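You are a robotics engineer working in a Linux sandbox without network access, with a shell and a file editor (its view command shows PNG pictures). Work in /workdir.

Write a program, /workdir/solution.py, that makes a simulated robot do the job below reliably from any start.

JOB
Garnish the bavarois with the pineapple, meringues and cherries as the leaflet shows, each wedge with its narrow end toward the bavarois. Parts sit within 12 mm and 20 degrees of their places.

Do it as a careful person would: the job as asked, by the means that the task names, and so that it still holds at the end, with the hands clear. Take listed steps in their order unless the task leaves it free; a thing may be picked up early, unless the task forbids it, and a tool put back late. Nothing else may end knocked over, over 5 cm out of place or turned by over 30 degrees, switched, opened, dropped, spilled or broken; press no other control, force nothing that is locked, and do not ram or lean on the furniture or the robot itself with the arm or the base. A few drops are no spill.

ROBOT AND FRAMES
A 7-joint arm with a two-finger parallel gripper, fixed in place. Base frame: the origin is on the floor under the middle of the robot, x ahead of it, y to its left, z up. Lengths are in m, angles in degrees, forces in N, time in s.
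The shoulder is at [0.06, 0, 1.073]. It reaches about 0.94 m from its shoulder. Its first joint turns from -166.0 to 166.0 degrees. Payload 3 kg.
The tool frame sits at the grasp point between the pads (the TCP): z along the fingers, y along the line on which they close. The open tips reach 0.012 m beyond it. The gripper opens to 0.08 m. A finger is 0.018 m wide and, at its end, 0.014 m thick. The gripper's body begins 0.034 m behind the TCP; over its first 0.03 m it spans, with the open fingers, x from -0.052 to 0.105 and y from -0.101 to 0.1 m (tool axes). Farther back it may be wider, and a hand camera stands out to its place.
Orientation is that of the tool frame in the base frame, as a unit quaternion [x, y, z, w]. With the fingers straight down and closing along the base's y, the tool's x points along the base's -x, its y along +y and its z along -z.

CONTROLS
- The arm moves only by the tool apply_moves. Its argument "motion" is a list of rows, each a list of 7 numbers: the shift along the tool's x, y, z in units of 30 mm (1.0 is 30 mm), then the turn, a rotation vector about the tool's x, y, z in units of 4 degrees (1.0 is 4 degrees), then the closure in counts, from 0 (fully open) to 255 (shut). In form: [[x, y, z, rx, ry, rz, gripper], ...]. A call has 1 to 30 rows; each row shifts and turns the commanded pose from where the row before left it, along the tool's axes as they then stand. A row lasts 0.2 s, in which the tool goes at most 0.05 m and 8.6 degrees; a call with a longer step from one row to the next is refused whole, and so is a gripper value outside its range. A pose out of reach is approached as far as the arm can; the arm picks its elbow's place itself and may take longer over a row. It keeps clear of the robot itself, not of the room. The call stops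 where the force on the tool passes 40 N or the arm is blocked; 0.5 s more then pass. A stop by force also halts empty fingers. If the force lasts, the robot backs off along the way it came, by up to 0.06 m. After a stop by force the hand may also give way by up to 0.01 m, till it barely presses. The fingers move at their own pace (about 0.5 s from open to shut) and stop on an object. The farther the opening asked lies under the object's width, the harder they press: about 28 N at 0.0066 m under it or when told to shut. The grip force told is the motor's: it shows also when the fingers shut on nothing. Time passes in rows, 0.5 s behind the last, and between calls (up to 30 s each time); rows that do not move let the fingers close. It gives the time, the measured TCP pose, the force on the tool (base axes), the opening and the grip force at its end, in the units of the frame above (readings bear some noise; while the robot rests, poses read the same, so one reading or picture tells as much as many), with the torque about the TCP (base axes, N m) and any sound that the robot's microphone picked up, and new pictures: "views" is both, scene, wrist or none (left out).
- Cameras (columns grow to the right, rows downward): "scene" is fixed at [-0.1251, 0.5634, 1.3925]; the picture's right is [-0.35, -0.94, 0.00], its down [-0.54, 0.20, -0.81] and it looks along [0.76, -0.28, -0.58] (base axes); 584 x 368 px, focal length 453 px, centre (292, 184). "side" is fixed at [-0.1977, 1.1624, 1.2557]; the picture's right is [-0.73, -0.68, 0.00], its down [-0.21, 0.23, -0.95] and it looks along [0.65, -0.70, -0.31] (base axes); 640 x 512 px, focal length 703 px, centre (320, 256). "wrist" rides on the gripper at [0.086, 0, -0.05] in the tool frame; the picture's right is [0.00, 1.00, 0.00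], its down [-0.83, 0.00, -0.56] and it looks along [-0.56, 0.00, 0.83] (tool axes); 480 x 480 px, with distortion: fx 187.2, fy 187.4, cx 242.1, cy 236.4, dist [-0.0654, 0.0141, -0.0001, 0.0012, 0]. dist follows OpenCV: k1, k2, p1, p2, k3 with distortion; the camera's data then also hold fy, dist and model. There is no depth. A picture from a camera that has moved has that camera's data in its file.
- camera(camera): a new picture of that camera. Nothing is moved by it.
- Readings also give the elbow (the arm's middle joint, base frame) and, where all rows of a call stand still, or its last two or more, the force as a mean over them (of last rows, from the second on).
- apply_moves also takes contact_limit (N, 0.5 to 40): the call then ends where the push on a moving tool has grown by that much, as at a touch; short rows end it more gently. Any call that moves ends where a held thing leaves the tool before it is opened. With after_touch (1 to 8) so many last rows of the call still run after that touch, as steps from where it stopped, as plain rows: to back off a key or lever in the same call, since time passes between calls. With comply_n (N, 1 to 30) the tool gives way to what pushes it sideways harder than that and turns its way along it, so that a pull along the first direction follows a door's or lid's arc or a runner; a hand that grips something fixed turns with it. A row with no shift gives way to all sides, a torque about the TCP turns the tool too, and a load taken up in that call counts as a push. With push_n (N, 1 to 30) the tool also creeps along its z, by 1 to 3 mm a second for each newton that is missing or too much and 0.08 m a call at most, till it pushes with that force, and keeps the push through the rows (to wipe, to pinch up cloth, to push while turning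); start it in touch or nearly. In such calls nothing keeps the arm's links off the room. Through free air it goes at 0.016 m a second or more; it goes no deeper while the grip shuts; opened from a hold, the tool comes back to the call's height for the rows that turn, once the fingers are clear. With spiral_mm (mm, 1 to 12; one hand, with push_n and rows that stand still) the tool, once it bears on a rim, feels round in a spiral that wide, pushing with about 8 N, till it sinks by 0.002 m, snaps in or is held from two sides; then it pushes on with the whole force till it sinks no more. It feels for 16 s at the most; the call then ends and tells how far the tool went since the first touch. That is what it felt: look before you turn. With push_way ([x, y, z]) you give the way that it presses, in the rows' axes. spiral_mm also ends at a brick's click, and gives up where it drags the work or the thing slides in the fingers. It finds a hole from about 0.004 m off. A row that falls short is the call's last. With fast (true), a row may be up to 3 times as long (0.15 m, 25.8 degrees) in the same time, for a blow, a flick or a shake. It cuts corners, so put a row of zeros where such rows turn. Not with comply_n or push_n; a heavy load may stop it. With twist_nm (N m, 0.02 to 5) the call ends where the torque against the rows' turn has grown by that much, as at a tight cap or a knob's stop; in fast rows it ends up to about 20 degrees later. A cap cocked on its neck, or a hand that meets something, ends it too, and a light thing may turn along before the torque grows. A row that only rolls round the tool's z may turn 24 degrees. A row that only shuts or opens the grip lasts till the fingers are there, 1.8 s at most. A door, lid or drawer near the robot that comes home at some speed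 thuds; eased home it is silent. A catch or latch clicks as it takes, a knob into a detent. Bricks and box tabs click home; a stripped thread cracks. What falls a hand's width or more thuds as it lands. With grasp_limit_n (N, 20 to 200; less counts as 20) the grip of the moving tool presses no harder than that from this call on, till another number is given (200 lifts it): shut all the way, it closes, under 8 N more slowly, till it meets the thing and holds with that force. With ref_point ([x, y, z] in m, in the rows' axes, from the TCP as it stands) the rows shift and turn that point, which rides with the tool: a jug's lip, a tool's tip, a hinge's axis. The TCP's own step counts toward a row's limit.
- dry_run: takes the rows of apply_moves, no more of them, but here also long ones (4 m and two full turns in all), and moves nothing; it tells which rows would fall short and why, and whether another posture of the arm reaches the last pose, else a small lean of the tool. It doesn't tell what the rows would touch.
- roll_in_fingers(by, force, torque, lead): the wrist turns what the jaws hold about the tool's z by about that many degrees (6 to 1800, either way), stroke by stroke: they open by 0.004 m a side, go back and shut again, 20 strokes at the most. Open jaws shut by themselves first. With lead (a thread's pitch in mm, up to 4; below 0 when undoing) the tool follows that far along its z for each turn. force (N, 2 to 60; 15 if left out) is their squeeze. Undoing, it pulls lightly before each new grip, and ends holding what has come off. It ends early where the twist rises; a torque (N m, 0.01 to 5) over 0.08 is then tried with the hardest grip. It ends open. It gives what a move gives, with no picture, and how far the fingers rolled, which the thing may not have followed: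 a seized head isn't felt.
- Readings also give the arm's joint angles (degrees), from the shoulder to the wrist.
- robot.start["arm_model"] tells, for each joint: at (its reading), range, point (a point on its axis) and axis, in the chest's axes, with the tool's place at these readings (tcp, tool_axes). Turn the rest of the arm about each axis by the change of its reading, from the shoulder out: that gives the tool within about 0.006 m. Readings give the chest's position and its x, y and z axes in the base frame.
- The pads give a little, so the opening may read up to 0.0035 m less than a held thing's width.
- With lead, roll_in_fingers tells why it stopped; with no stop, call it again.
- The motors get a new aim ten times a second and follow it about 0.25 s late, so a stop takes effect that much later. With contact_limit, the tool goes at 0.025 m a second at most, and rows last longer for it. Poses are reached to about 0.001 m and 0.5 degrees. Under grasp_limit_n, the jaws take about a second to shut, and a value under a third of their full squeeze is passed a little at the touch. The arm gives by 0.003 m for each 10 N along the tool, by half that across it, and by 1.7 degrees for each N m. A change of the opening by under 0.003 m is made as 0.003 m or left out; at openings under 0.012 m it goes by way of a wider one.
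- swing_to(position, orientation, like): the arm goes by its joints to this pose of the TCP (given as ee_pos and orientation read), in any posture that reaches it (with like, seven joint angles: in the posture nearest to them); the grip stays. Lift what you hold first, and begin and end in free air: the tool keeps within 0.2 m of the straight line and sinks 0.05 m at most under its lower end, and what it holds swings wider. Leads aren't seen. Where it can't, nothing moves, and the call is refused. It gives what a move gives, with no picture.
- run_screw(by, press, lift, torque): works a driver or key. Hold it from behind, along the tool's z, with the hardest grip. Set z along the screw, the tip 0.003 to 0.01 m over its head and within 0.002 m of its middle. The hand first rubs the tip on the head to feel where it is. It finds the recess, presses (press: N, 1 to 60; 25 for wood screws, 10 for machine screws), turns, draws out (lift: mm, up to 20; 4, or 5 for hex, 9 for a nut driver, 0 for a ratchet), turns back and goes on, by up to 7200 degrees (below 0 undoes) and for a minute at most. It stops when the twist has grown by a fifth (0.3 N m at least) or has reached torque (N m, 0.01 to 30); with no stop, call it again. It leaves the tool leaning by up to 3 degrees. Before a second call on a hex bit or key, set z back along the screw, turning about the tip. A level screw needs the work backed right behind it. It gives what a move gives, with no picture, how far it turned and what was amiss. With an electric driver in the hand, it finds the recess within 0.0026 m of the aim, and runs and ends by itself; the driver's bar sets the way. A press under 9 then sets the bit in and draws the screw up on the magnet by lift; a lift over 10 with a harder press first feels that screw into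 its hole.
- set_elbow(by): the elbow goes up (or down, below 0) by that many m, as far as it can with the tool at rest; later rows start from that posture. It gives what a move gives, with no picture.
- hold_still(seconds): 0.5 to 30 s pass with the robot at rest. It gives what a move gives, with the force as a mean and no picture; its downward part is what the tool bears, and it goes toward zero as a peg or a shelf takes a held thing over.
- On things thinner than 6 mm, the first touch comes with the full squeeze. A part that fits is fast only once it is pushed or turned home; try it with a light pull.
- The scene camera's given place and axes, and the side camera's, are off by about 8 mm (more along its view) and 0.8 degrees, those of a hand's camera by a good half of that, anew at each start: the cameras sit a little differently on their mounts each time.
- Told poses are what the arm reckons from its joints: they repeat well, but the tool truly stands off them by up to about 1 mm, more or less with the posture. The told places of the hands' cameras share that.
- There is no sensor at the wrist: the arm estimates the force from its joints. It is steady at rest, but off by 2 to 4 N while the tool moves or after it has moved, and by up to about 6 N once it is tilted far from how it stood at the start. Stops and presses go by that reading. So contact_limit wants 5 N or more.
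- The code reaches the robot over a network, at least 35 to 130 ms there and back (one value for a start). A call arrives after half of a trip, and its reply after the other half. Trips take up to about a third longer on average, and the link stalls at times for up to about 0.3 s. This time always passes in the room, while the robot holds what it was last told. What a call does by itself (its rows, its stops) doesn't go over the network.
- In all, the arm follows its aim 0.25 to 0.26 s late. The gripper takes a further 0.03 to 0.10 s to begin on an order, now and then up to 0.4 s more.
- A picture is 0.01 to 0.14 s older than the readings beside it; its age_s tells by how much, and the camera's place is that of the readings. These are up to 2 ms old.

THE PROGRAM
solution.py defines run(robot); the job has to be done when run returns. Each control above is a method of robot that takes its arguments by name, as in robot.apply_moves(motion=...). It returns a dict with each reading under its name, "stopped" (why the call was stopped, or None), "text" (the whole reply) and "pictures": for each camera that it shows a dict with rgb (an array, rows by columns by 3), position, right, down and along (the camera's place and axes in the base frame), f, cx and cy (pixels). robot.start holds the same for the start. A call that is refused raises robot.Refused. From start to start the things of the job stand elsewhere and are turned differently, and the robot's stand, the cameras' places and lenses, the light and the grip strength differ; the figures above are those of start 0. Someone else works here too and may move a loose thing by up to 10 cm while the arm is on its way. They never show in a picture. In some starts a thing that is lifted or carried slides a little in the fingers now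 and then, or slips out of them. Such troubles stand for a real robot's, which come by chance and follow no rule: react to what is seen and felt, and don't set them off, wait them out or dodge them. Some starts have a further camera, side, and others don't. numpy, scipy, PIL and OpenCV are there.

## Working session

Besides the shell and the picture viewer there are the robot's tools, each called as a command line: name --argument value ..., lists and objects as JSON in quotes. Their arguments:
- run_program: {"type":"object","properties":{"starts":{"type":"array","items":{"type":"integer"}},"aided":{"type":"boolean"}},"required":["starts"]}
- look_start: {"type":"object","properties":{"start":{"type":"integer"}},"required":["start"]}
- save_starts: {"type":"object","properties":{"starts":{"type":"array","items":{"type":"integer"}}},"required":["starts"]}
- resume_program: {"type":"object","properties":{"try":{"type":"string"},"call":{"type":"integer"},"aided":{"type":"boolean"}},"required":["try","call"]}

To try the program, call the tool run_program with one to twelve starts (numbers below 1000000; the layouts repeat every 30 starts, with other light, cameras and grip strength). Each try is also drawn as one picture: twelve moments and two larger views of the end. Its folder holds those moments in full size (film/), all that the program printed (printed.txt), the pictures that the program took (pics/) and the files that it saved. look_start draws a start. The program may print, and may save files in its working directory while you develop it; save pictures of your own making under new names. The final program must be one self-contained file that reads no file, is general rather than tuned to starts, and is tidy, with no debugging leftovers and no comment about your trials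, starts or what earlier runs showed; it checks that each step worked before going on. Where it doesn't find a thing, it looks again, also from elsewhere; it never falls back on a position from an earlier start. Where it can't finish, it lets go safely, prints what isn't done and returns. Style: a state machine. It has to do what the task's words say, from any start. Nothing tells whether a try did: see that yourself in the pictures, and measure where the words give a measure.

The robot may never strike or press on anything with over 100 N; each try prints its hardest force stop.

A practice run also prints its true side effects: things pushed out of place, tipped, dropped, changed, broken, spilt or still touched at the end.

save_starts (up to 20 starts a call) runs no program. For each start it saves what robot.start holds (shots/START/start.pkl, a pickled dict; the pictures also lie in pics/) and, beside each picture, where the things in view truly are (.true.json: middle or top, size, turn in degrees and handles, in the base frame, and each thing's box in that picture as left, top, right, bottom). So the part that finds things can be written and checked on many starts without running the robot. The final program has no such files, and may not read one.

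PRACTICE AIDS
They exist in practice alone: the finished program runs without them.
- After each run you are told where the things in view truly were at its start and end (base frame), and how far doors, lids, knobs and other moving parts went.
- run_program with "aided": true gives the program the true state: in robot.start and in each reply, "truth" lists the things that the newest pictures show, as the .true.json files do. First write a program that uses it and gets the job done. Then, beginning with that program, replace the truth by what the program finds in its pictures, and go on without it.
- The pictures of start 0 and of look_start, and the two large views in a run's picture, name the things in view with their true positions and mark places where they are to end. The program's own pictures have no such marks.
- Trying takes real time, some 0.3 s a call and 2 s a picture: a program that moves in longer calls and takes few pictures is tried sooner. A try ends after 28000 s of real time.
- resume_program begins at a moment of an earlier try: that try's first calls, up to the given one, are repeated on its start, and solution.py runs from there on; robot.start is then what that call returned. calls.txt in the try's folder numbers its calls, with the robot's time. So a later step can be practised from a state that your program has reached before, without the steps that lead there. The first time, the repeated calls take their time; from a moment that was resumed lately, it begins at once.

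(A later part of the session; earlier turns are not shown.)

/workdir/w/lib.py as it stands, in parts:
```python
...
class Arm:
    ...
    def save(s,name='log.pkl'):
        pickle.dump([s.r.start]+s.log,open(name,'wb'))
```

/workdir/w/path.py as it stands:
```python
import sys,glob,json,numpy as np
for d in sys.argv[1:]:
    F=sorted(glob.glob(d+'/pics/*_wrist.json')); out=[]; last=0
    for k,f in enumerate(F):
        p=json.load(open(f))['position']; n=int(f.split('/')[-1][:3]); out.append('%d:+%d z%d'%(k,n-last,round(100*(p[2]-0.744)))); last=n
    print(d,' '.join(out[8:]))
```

View /workdir/w/end069.png

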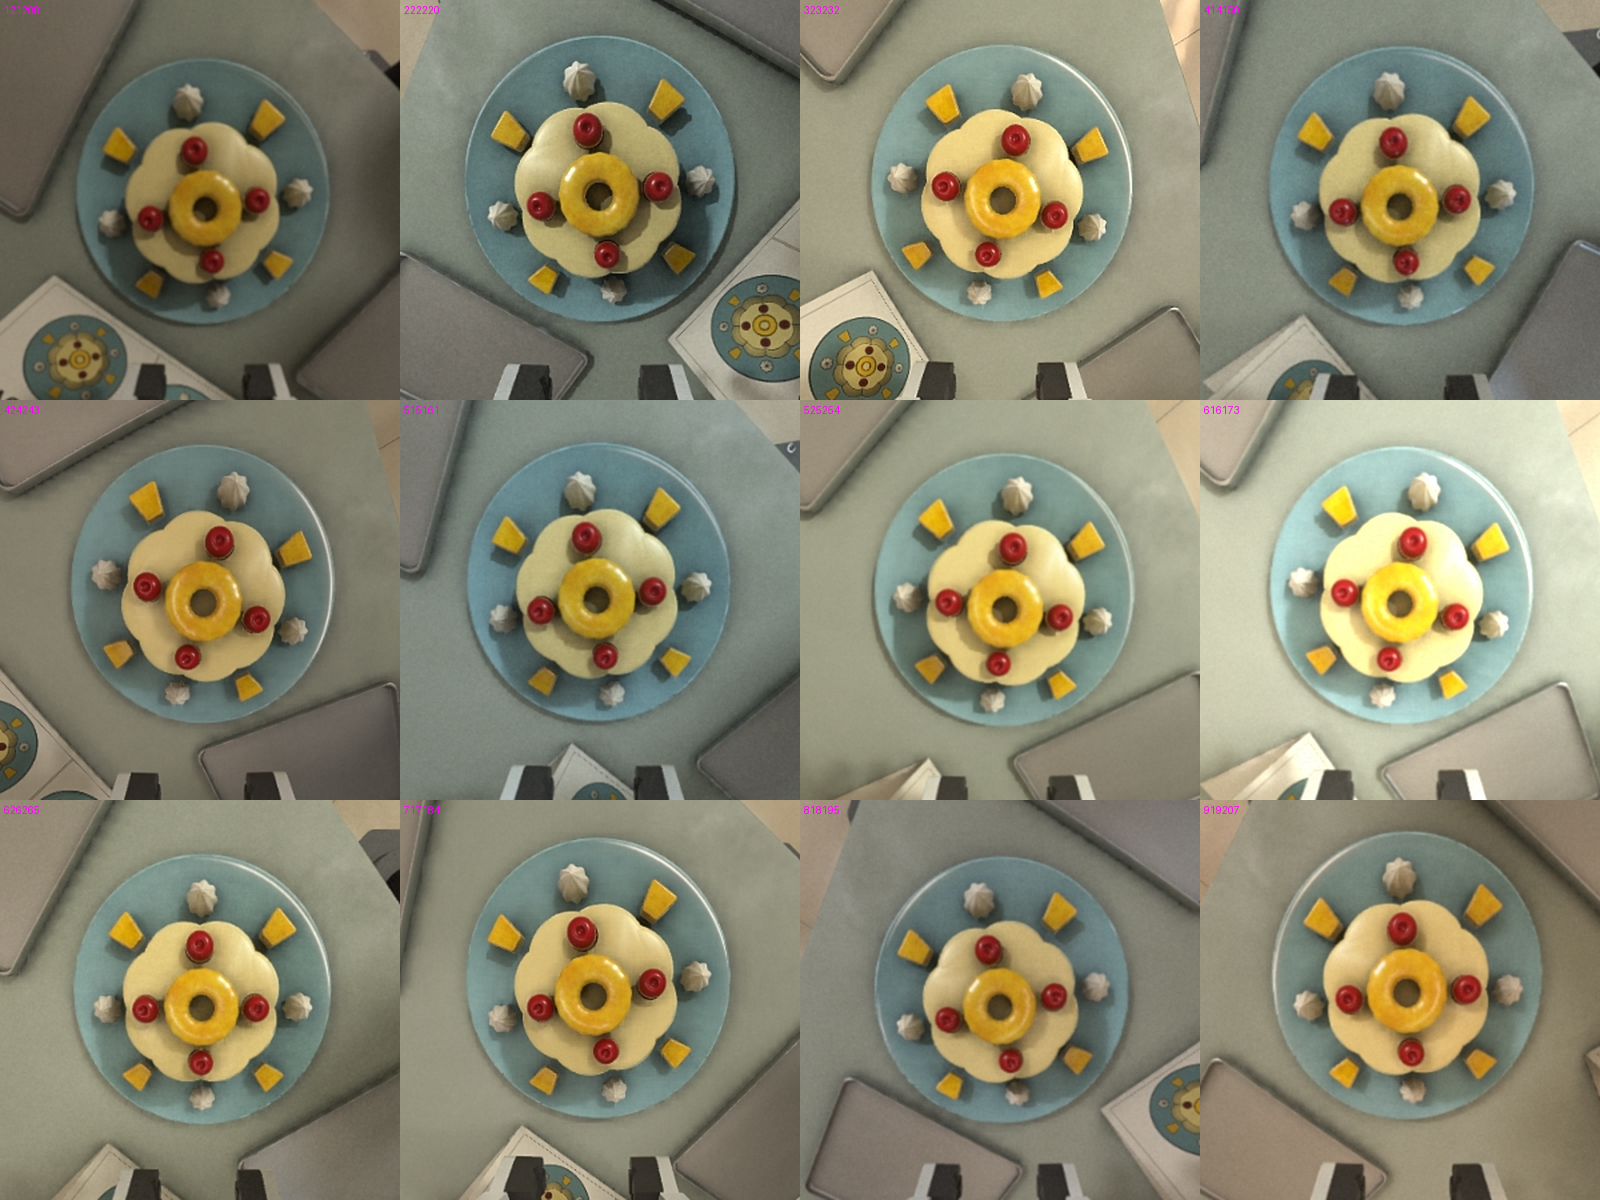

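```bash
cd /workdir && python3 w/path.py runs/069_start222220 runs/069_start414150 runs/069_start515161 runs/069_start525254 runs/069_start616173 runs/069_start717184 runs/069_start919207; python3 - <<'E'
from PIL import Image, ImageDraw
import glob
rows=[('222220',24),('616173',23),('717184',14),('919207',26)]
W=Image.new('RGB',(6*300,4*300))
for r,(s,i0) in enumerate(rows):
    ps=sorted(glob.glob(f'runs/069_start{s}/pics/*_wrist.png'))
    for c,p in enumerate(ps[i0+1:i0+7]):
        im=Image.open(p).convert('RGB').resize((300,300))
        ImageDraw.Draw(im).text((4,4),f'{s} {p[-13:-10]}',fill=(255,0,255))
        W.paste(im,(c*300,r*300))
W.save('w/chk069.png')
E
```

```text
runs/069_start222220 8:+3 z24 9:+2 z20 10:+3 z15 11:+2 z11 12:+16 z27 13:+2 z15 14:+3 z11 15:+15 z27 16:+2 z13 17:+3 z9 18:+15 z27 19:+2 z14 20:+3 z11 21:+17 z27 22:+3 z15 23:+2 z13 24:+20 z27 25:+3 z14 26:+2 z12 27:+17 z20 28:+3 z15 29:+2 z13 30:+20 z27 31:+2 z16 32:+2 z14 33:+22 z27 34:+4 z14 35:+2 z12 36:+20 z27 37:+3 z12 38:+2 z8 39:+16 z27 40:+2 z12 41:+2 z9 42:+16 z27 43:+2 z12 44:+3 z9 45:+19 z27 46:+2 z12 47:+2 z9 48:+19 z27 49:+2 z12 50:+2 z9 51:+16 z27
runs/069_start414150 8:+5 z24 9:+2 z20 10:+3 z15 11:+2 z11 12:+16 z27 13:+2 z15 14:+3 z11 15:+15 z27 16:+2 z14 17:+3 z11 18:+15 z27 19:+2 z13 20:+3 z9 21:+14 z27 22:+3 z14 23:+2 z12 24:+20 z27 25:+4 z15 26:+2 z13 27:+23 z27 28:+3 z13 29:+2 z10 30:+23 z27 31:+2 z16 32:+3 z15 33:+2 z13 34:+19 z27 35:+3 z12 36:+2 z8 37:+19 z27 38:+2 z12 39:+3 z9 40:+16 z27 41:+2 z12 42:+2 z9 43:+16 z27 44:+2 z12 45:+2 z9 46:+16 z27 47:+3 z13 48:+2 z9 49:+19 z27
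runs/069_start515161 8:+4 z24 9:+2 z20 10:+3 z15 11:+2 z11 12:+16 z27 13:+3 z15 14:+2 z11 15:+19 z27 16:+2 z14 17:+3 z11 18:+14 z27 19:+3 z13 20:+2 z13 21:+2 z9 22:+15 z27 23:+4 z14 24:+2 z12 25:+17 z27 26:+4 z14 27:+2 z12 28:+24 z27 29:+4 z15 30:+2 z13 31:+18 z27 32:+2 z16 33:+2 z14 34:+22 z27 35:+2 z12 36:+3 z8 37:+16 z27 38:+2 z12 39:+2 z9 40:+16 z27 41:+3 z12 42:+2 z9 43:+19 z27 44:+2 z12 45:+2 z9 46:+19 z27 47:+2 z13 48:+3 z10 49:+15 z27
runs/069_start525254 8:+4 z24 9:+2 z20 10:+3 z15 11:+2 z11 12:+15 z27 13:+3 z15 14:+2 z11 15:+15 z27 16:+4 z15 17:+2 z16 18:+3 z12 19:+14 z27 20:+2 z13 21:+3 z9 22:+18 z27 23:+3 z15 24:+2 z12 25:+20 z27 26:+4 z14 27:+2 z12 28:+20 z27 29:+5 z15 30:+2 z13 31:+24 z27 32:+2 z16 33:+3 z14 34:+22 z27 35:+3 z12 36:+2 z8 37:+19 z27 38:+2 z12 39:+2 z9 40:+20 z27 41:+2 z12 42:+2 z9 43:+19 z27 44:+2 z12 45:+2 z9 46:+19 z27 47:+3 z13 48:+2 z9 49:+19 z27
runs/069_start616173 8:+5 z24 9:+2 z20 10:+3 z15 11:+2 z11 12:+15 z27 13:+3 z15 14:+2 z11 15:+15 z27 16:+4 z15 17:+2 z11 18:+14 z27 19:+3 z13 20:+2 z9 21:+15 z27 22:+3 z15 23:+2 z13 24:+24 z27 25:+2 z15 26:+3 z20 27:+3 z15 28:+2 z12 29:+20 z27 30:+2 z14 31:+2 z12 32:+23 z27 33:+3 z13 34:+2 z10 35:+22 z27 36:+3 z12 37:+2 z8 38:+22 z27 39:+2 z12 40:+3 z9 41:+19 z27 42:+2 z12 43:+2 z9 44:+19 z27 45:+2 z12 46:+3 z9 47:+15 z27 48:+3 z13 49:+2 z9 50:+20 z27
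runs/069_start717184 8:+4 z24 9:+2 z20 10:+3 z15 11:+2 z11 12:+15 z27 13:+3 z15 14:+2 z11 15:+15 z27 16:+2 z14 17:+3 z20 18:+4 z13 19:+2 z9 20:+19 z27 21:+3 z14 22:+2 z11 23:+21 z27 24:+2 z14 25:+3 z12 26:+20 z27 27:+4 z15 28:+2 z13 29:+23 z27 30:+4 z15 31:+2 z13 32:+16 z27 33:+4 z16 34:+2 z14 35:+22 z27 36:+3 z12 37:+2 z8 38:+16 z27 39:+3 z12 40:+2 z9 41:+19 z27 42:+2 z12 43:+2 z9 44:+16 z27 45:+2 z12 46:+2 z9 47:+19 z27 48:+3 z13 49:+2 z9 50:+16 z27
runs/069_start919207 8:+4 z24 9:+2 z20 10:+3 z15 11:+2 z11 12:+15 z27 13:+2 z15 14:+3 z11 15:+15 z27 16:+2 z15 17:+3 z11 18:+15 z27 19:+2 z13 20:+3 z9 21:+14 z27 22:+3 z15 23:+2 z12 24:+20 z27 25:+4 z15 26:+2 z12 27:+20 z27 28:+3 z14 29:+2 z20 30:+3 z15 31:+2 z12 32:+20 z27 33:+2 z16 34:+2 z14 35:+22 z27 36:+2 z12 37:+3 z8 38:+22 z27 39:+2 z12 40:+3 z9 41:+16 z27 42:+2 z12 43:+2 z9 44:+19 z27 45:+2 z12 46:+2 z9 47:+16 z27 48:+3 z12 49:+2 z9 50:+15 z27
```

View /workdir/w/chk069.png

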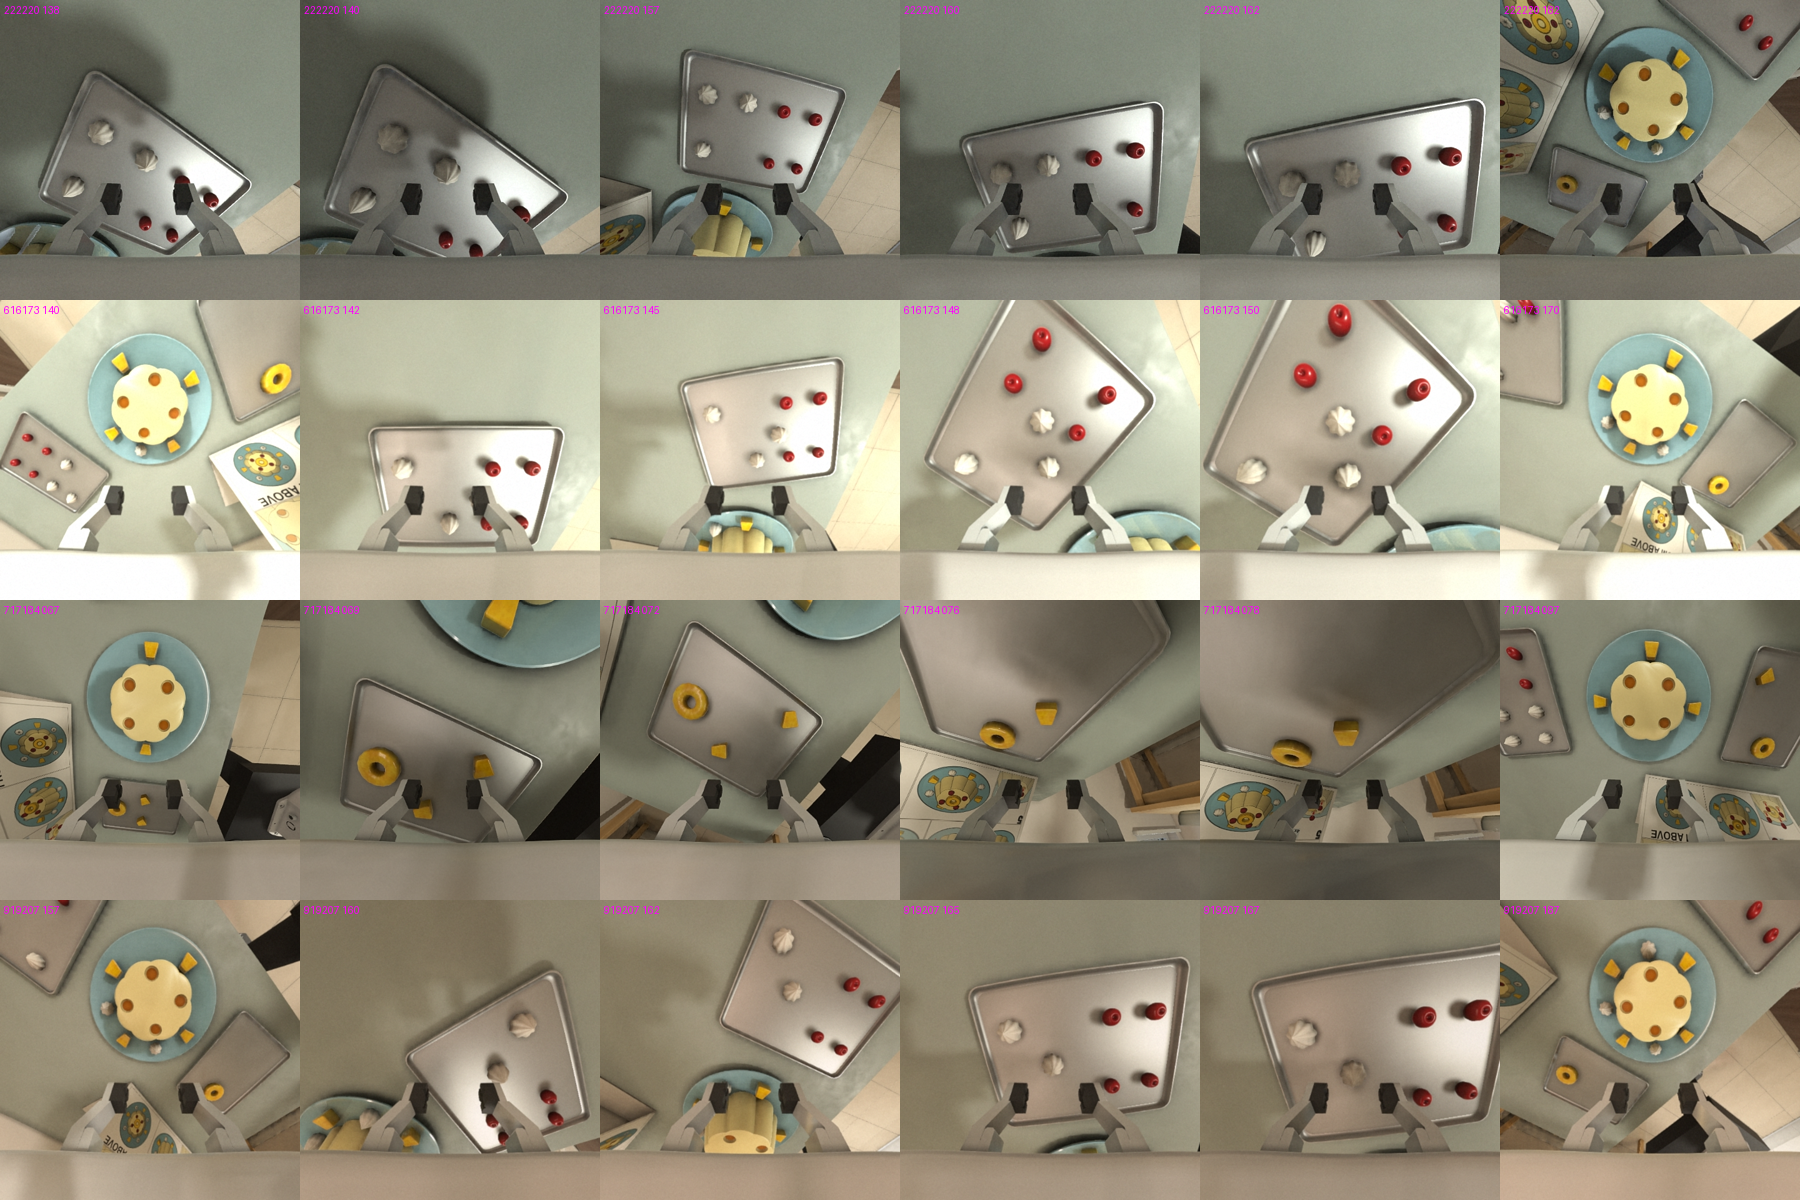

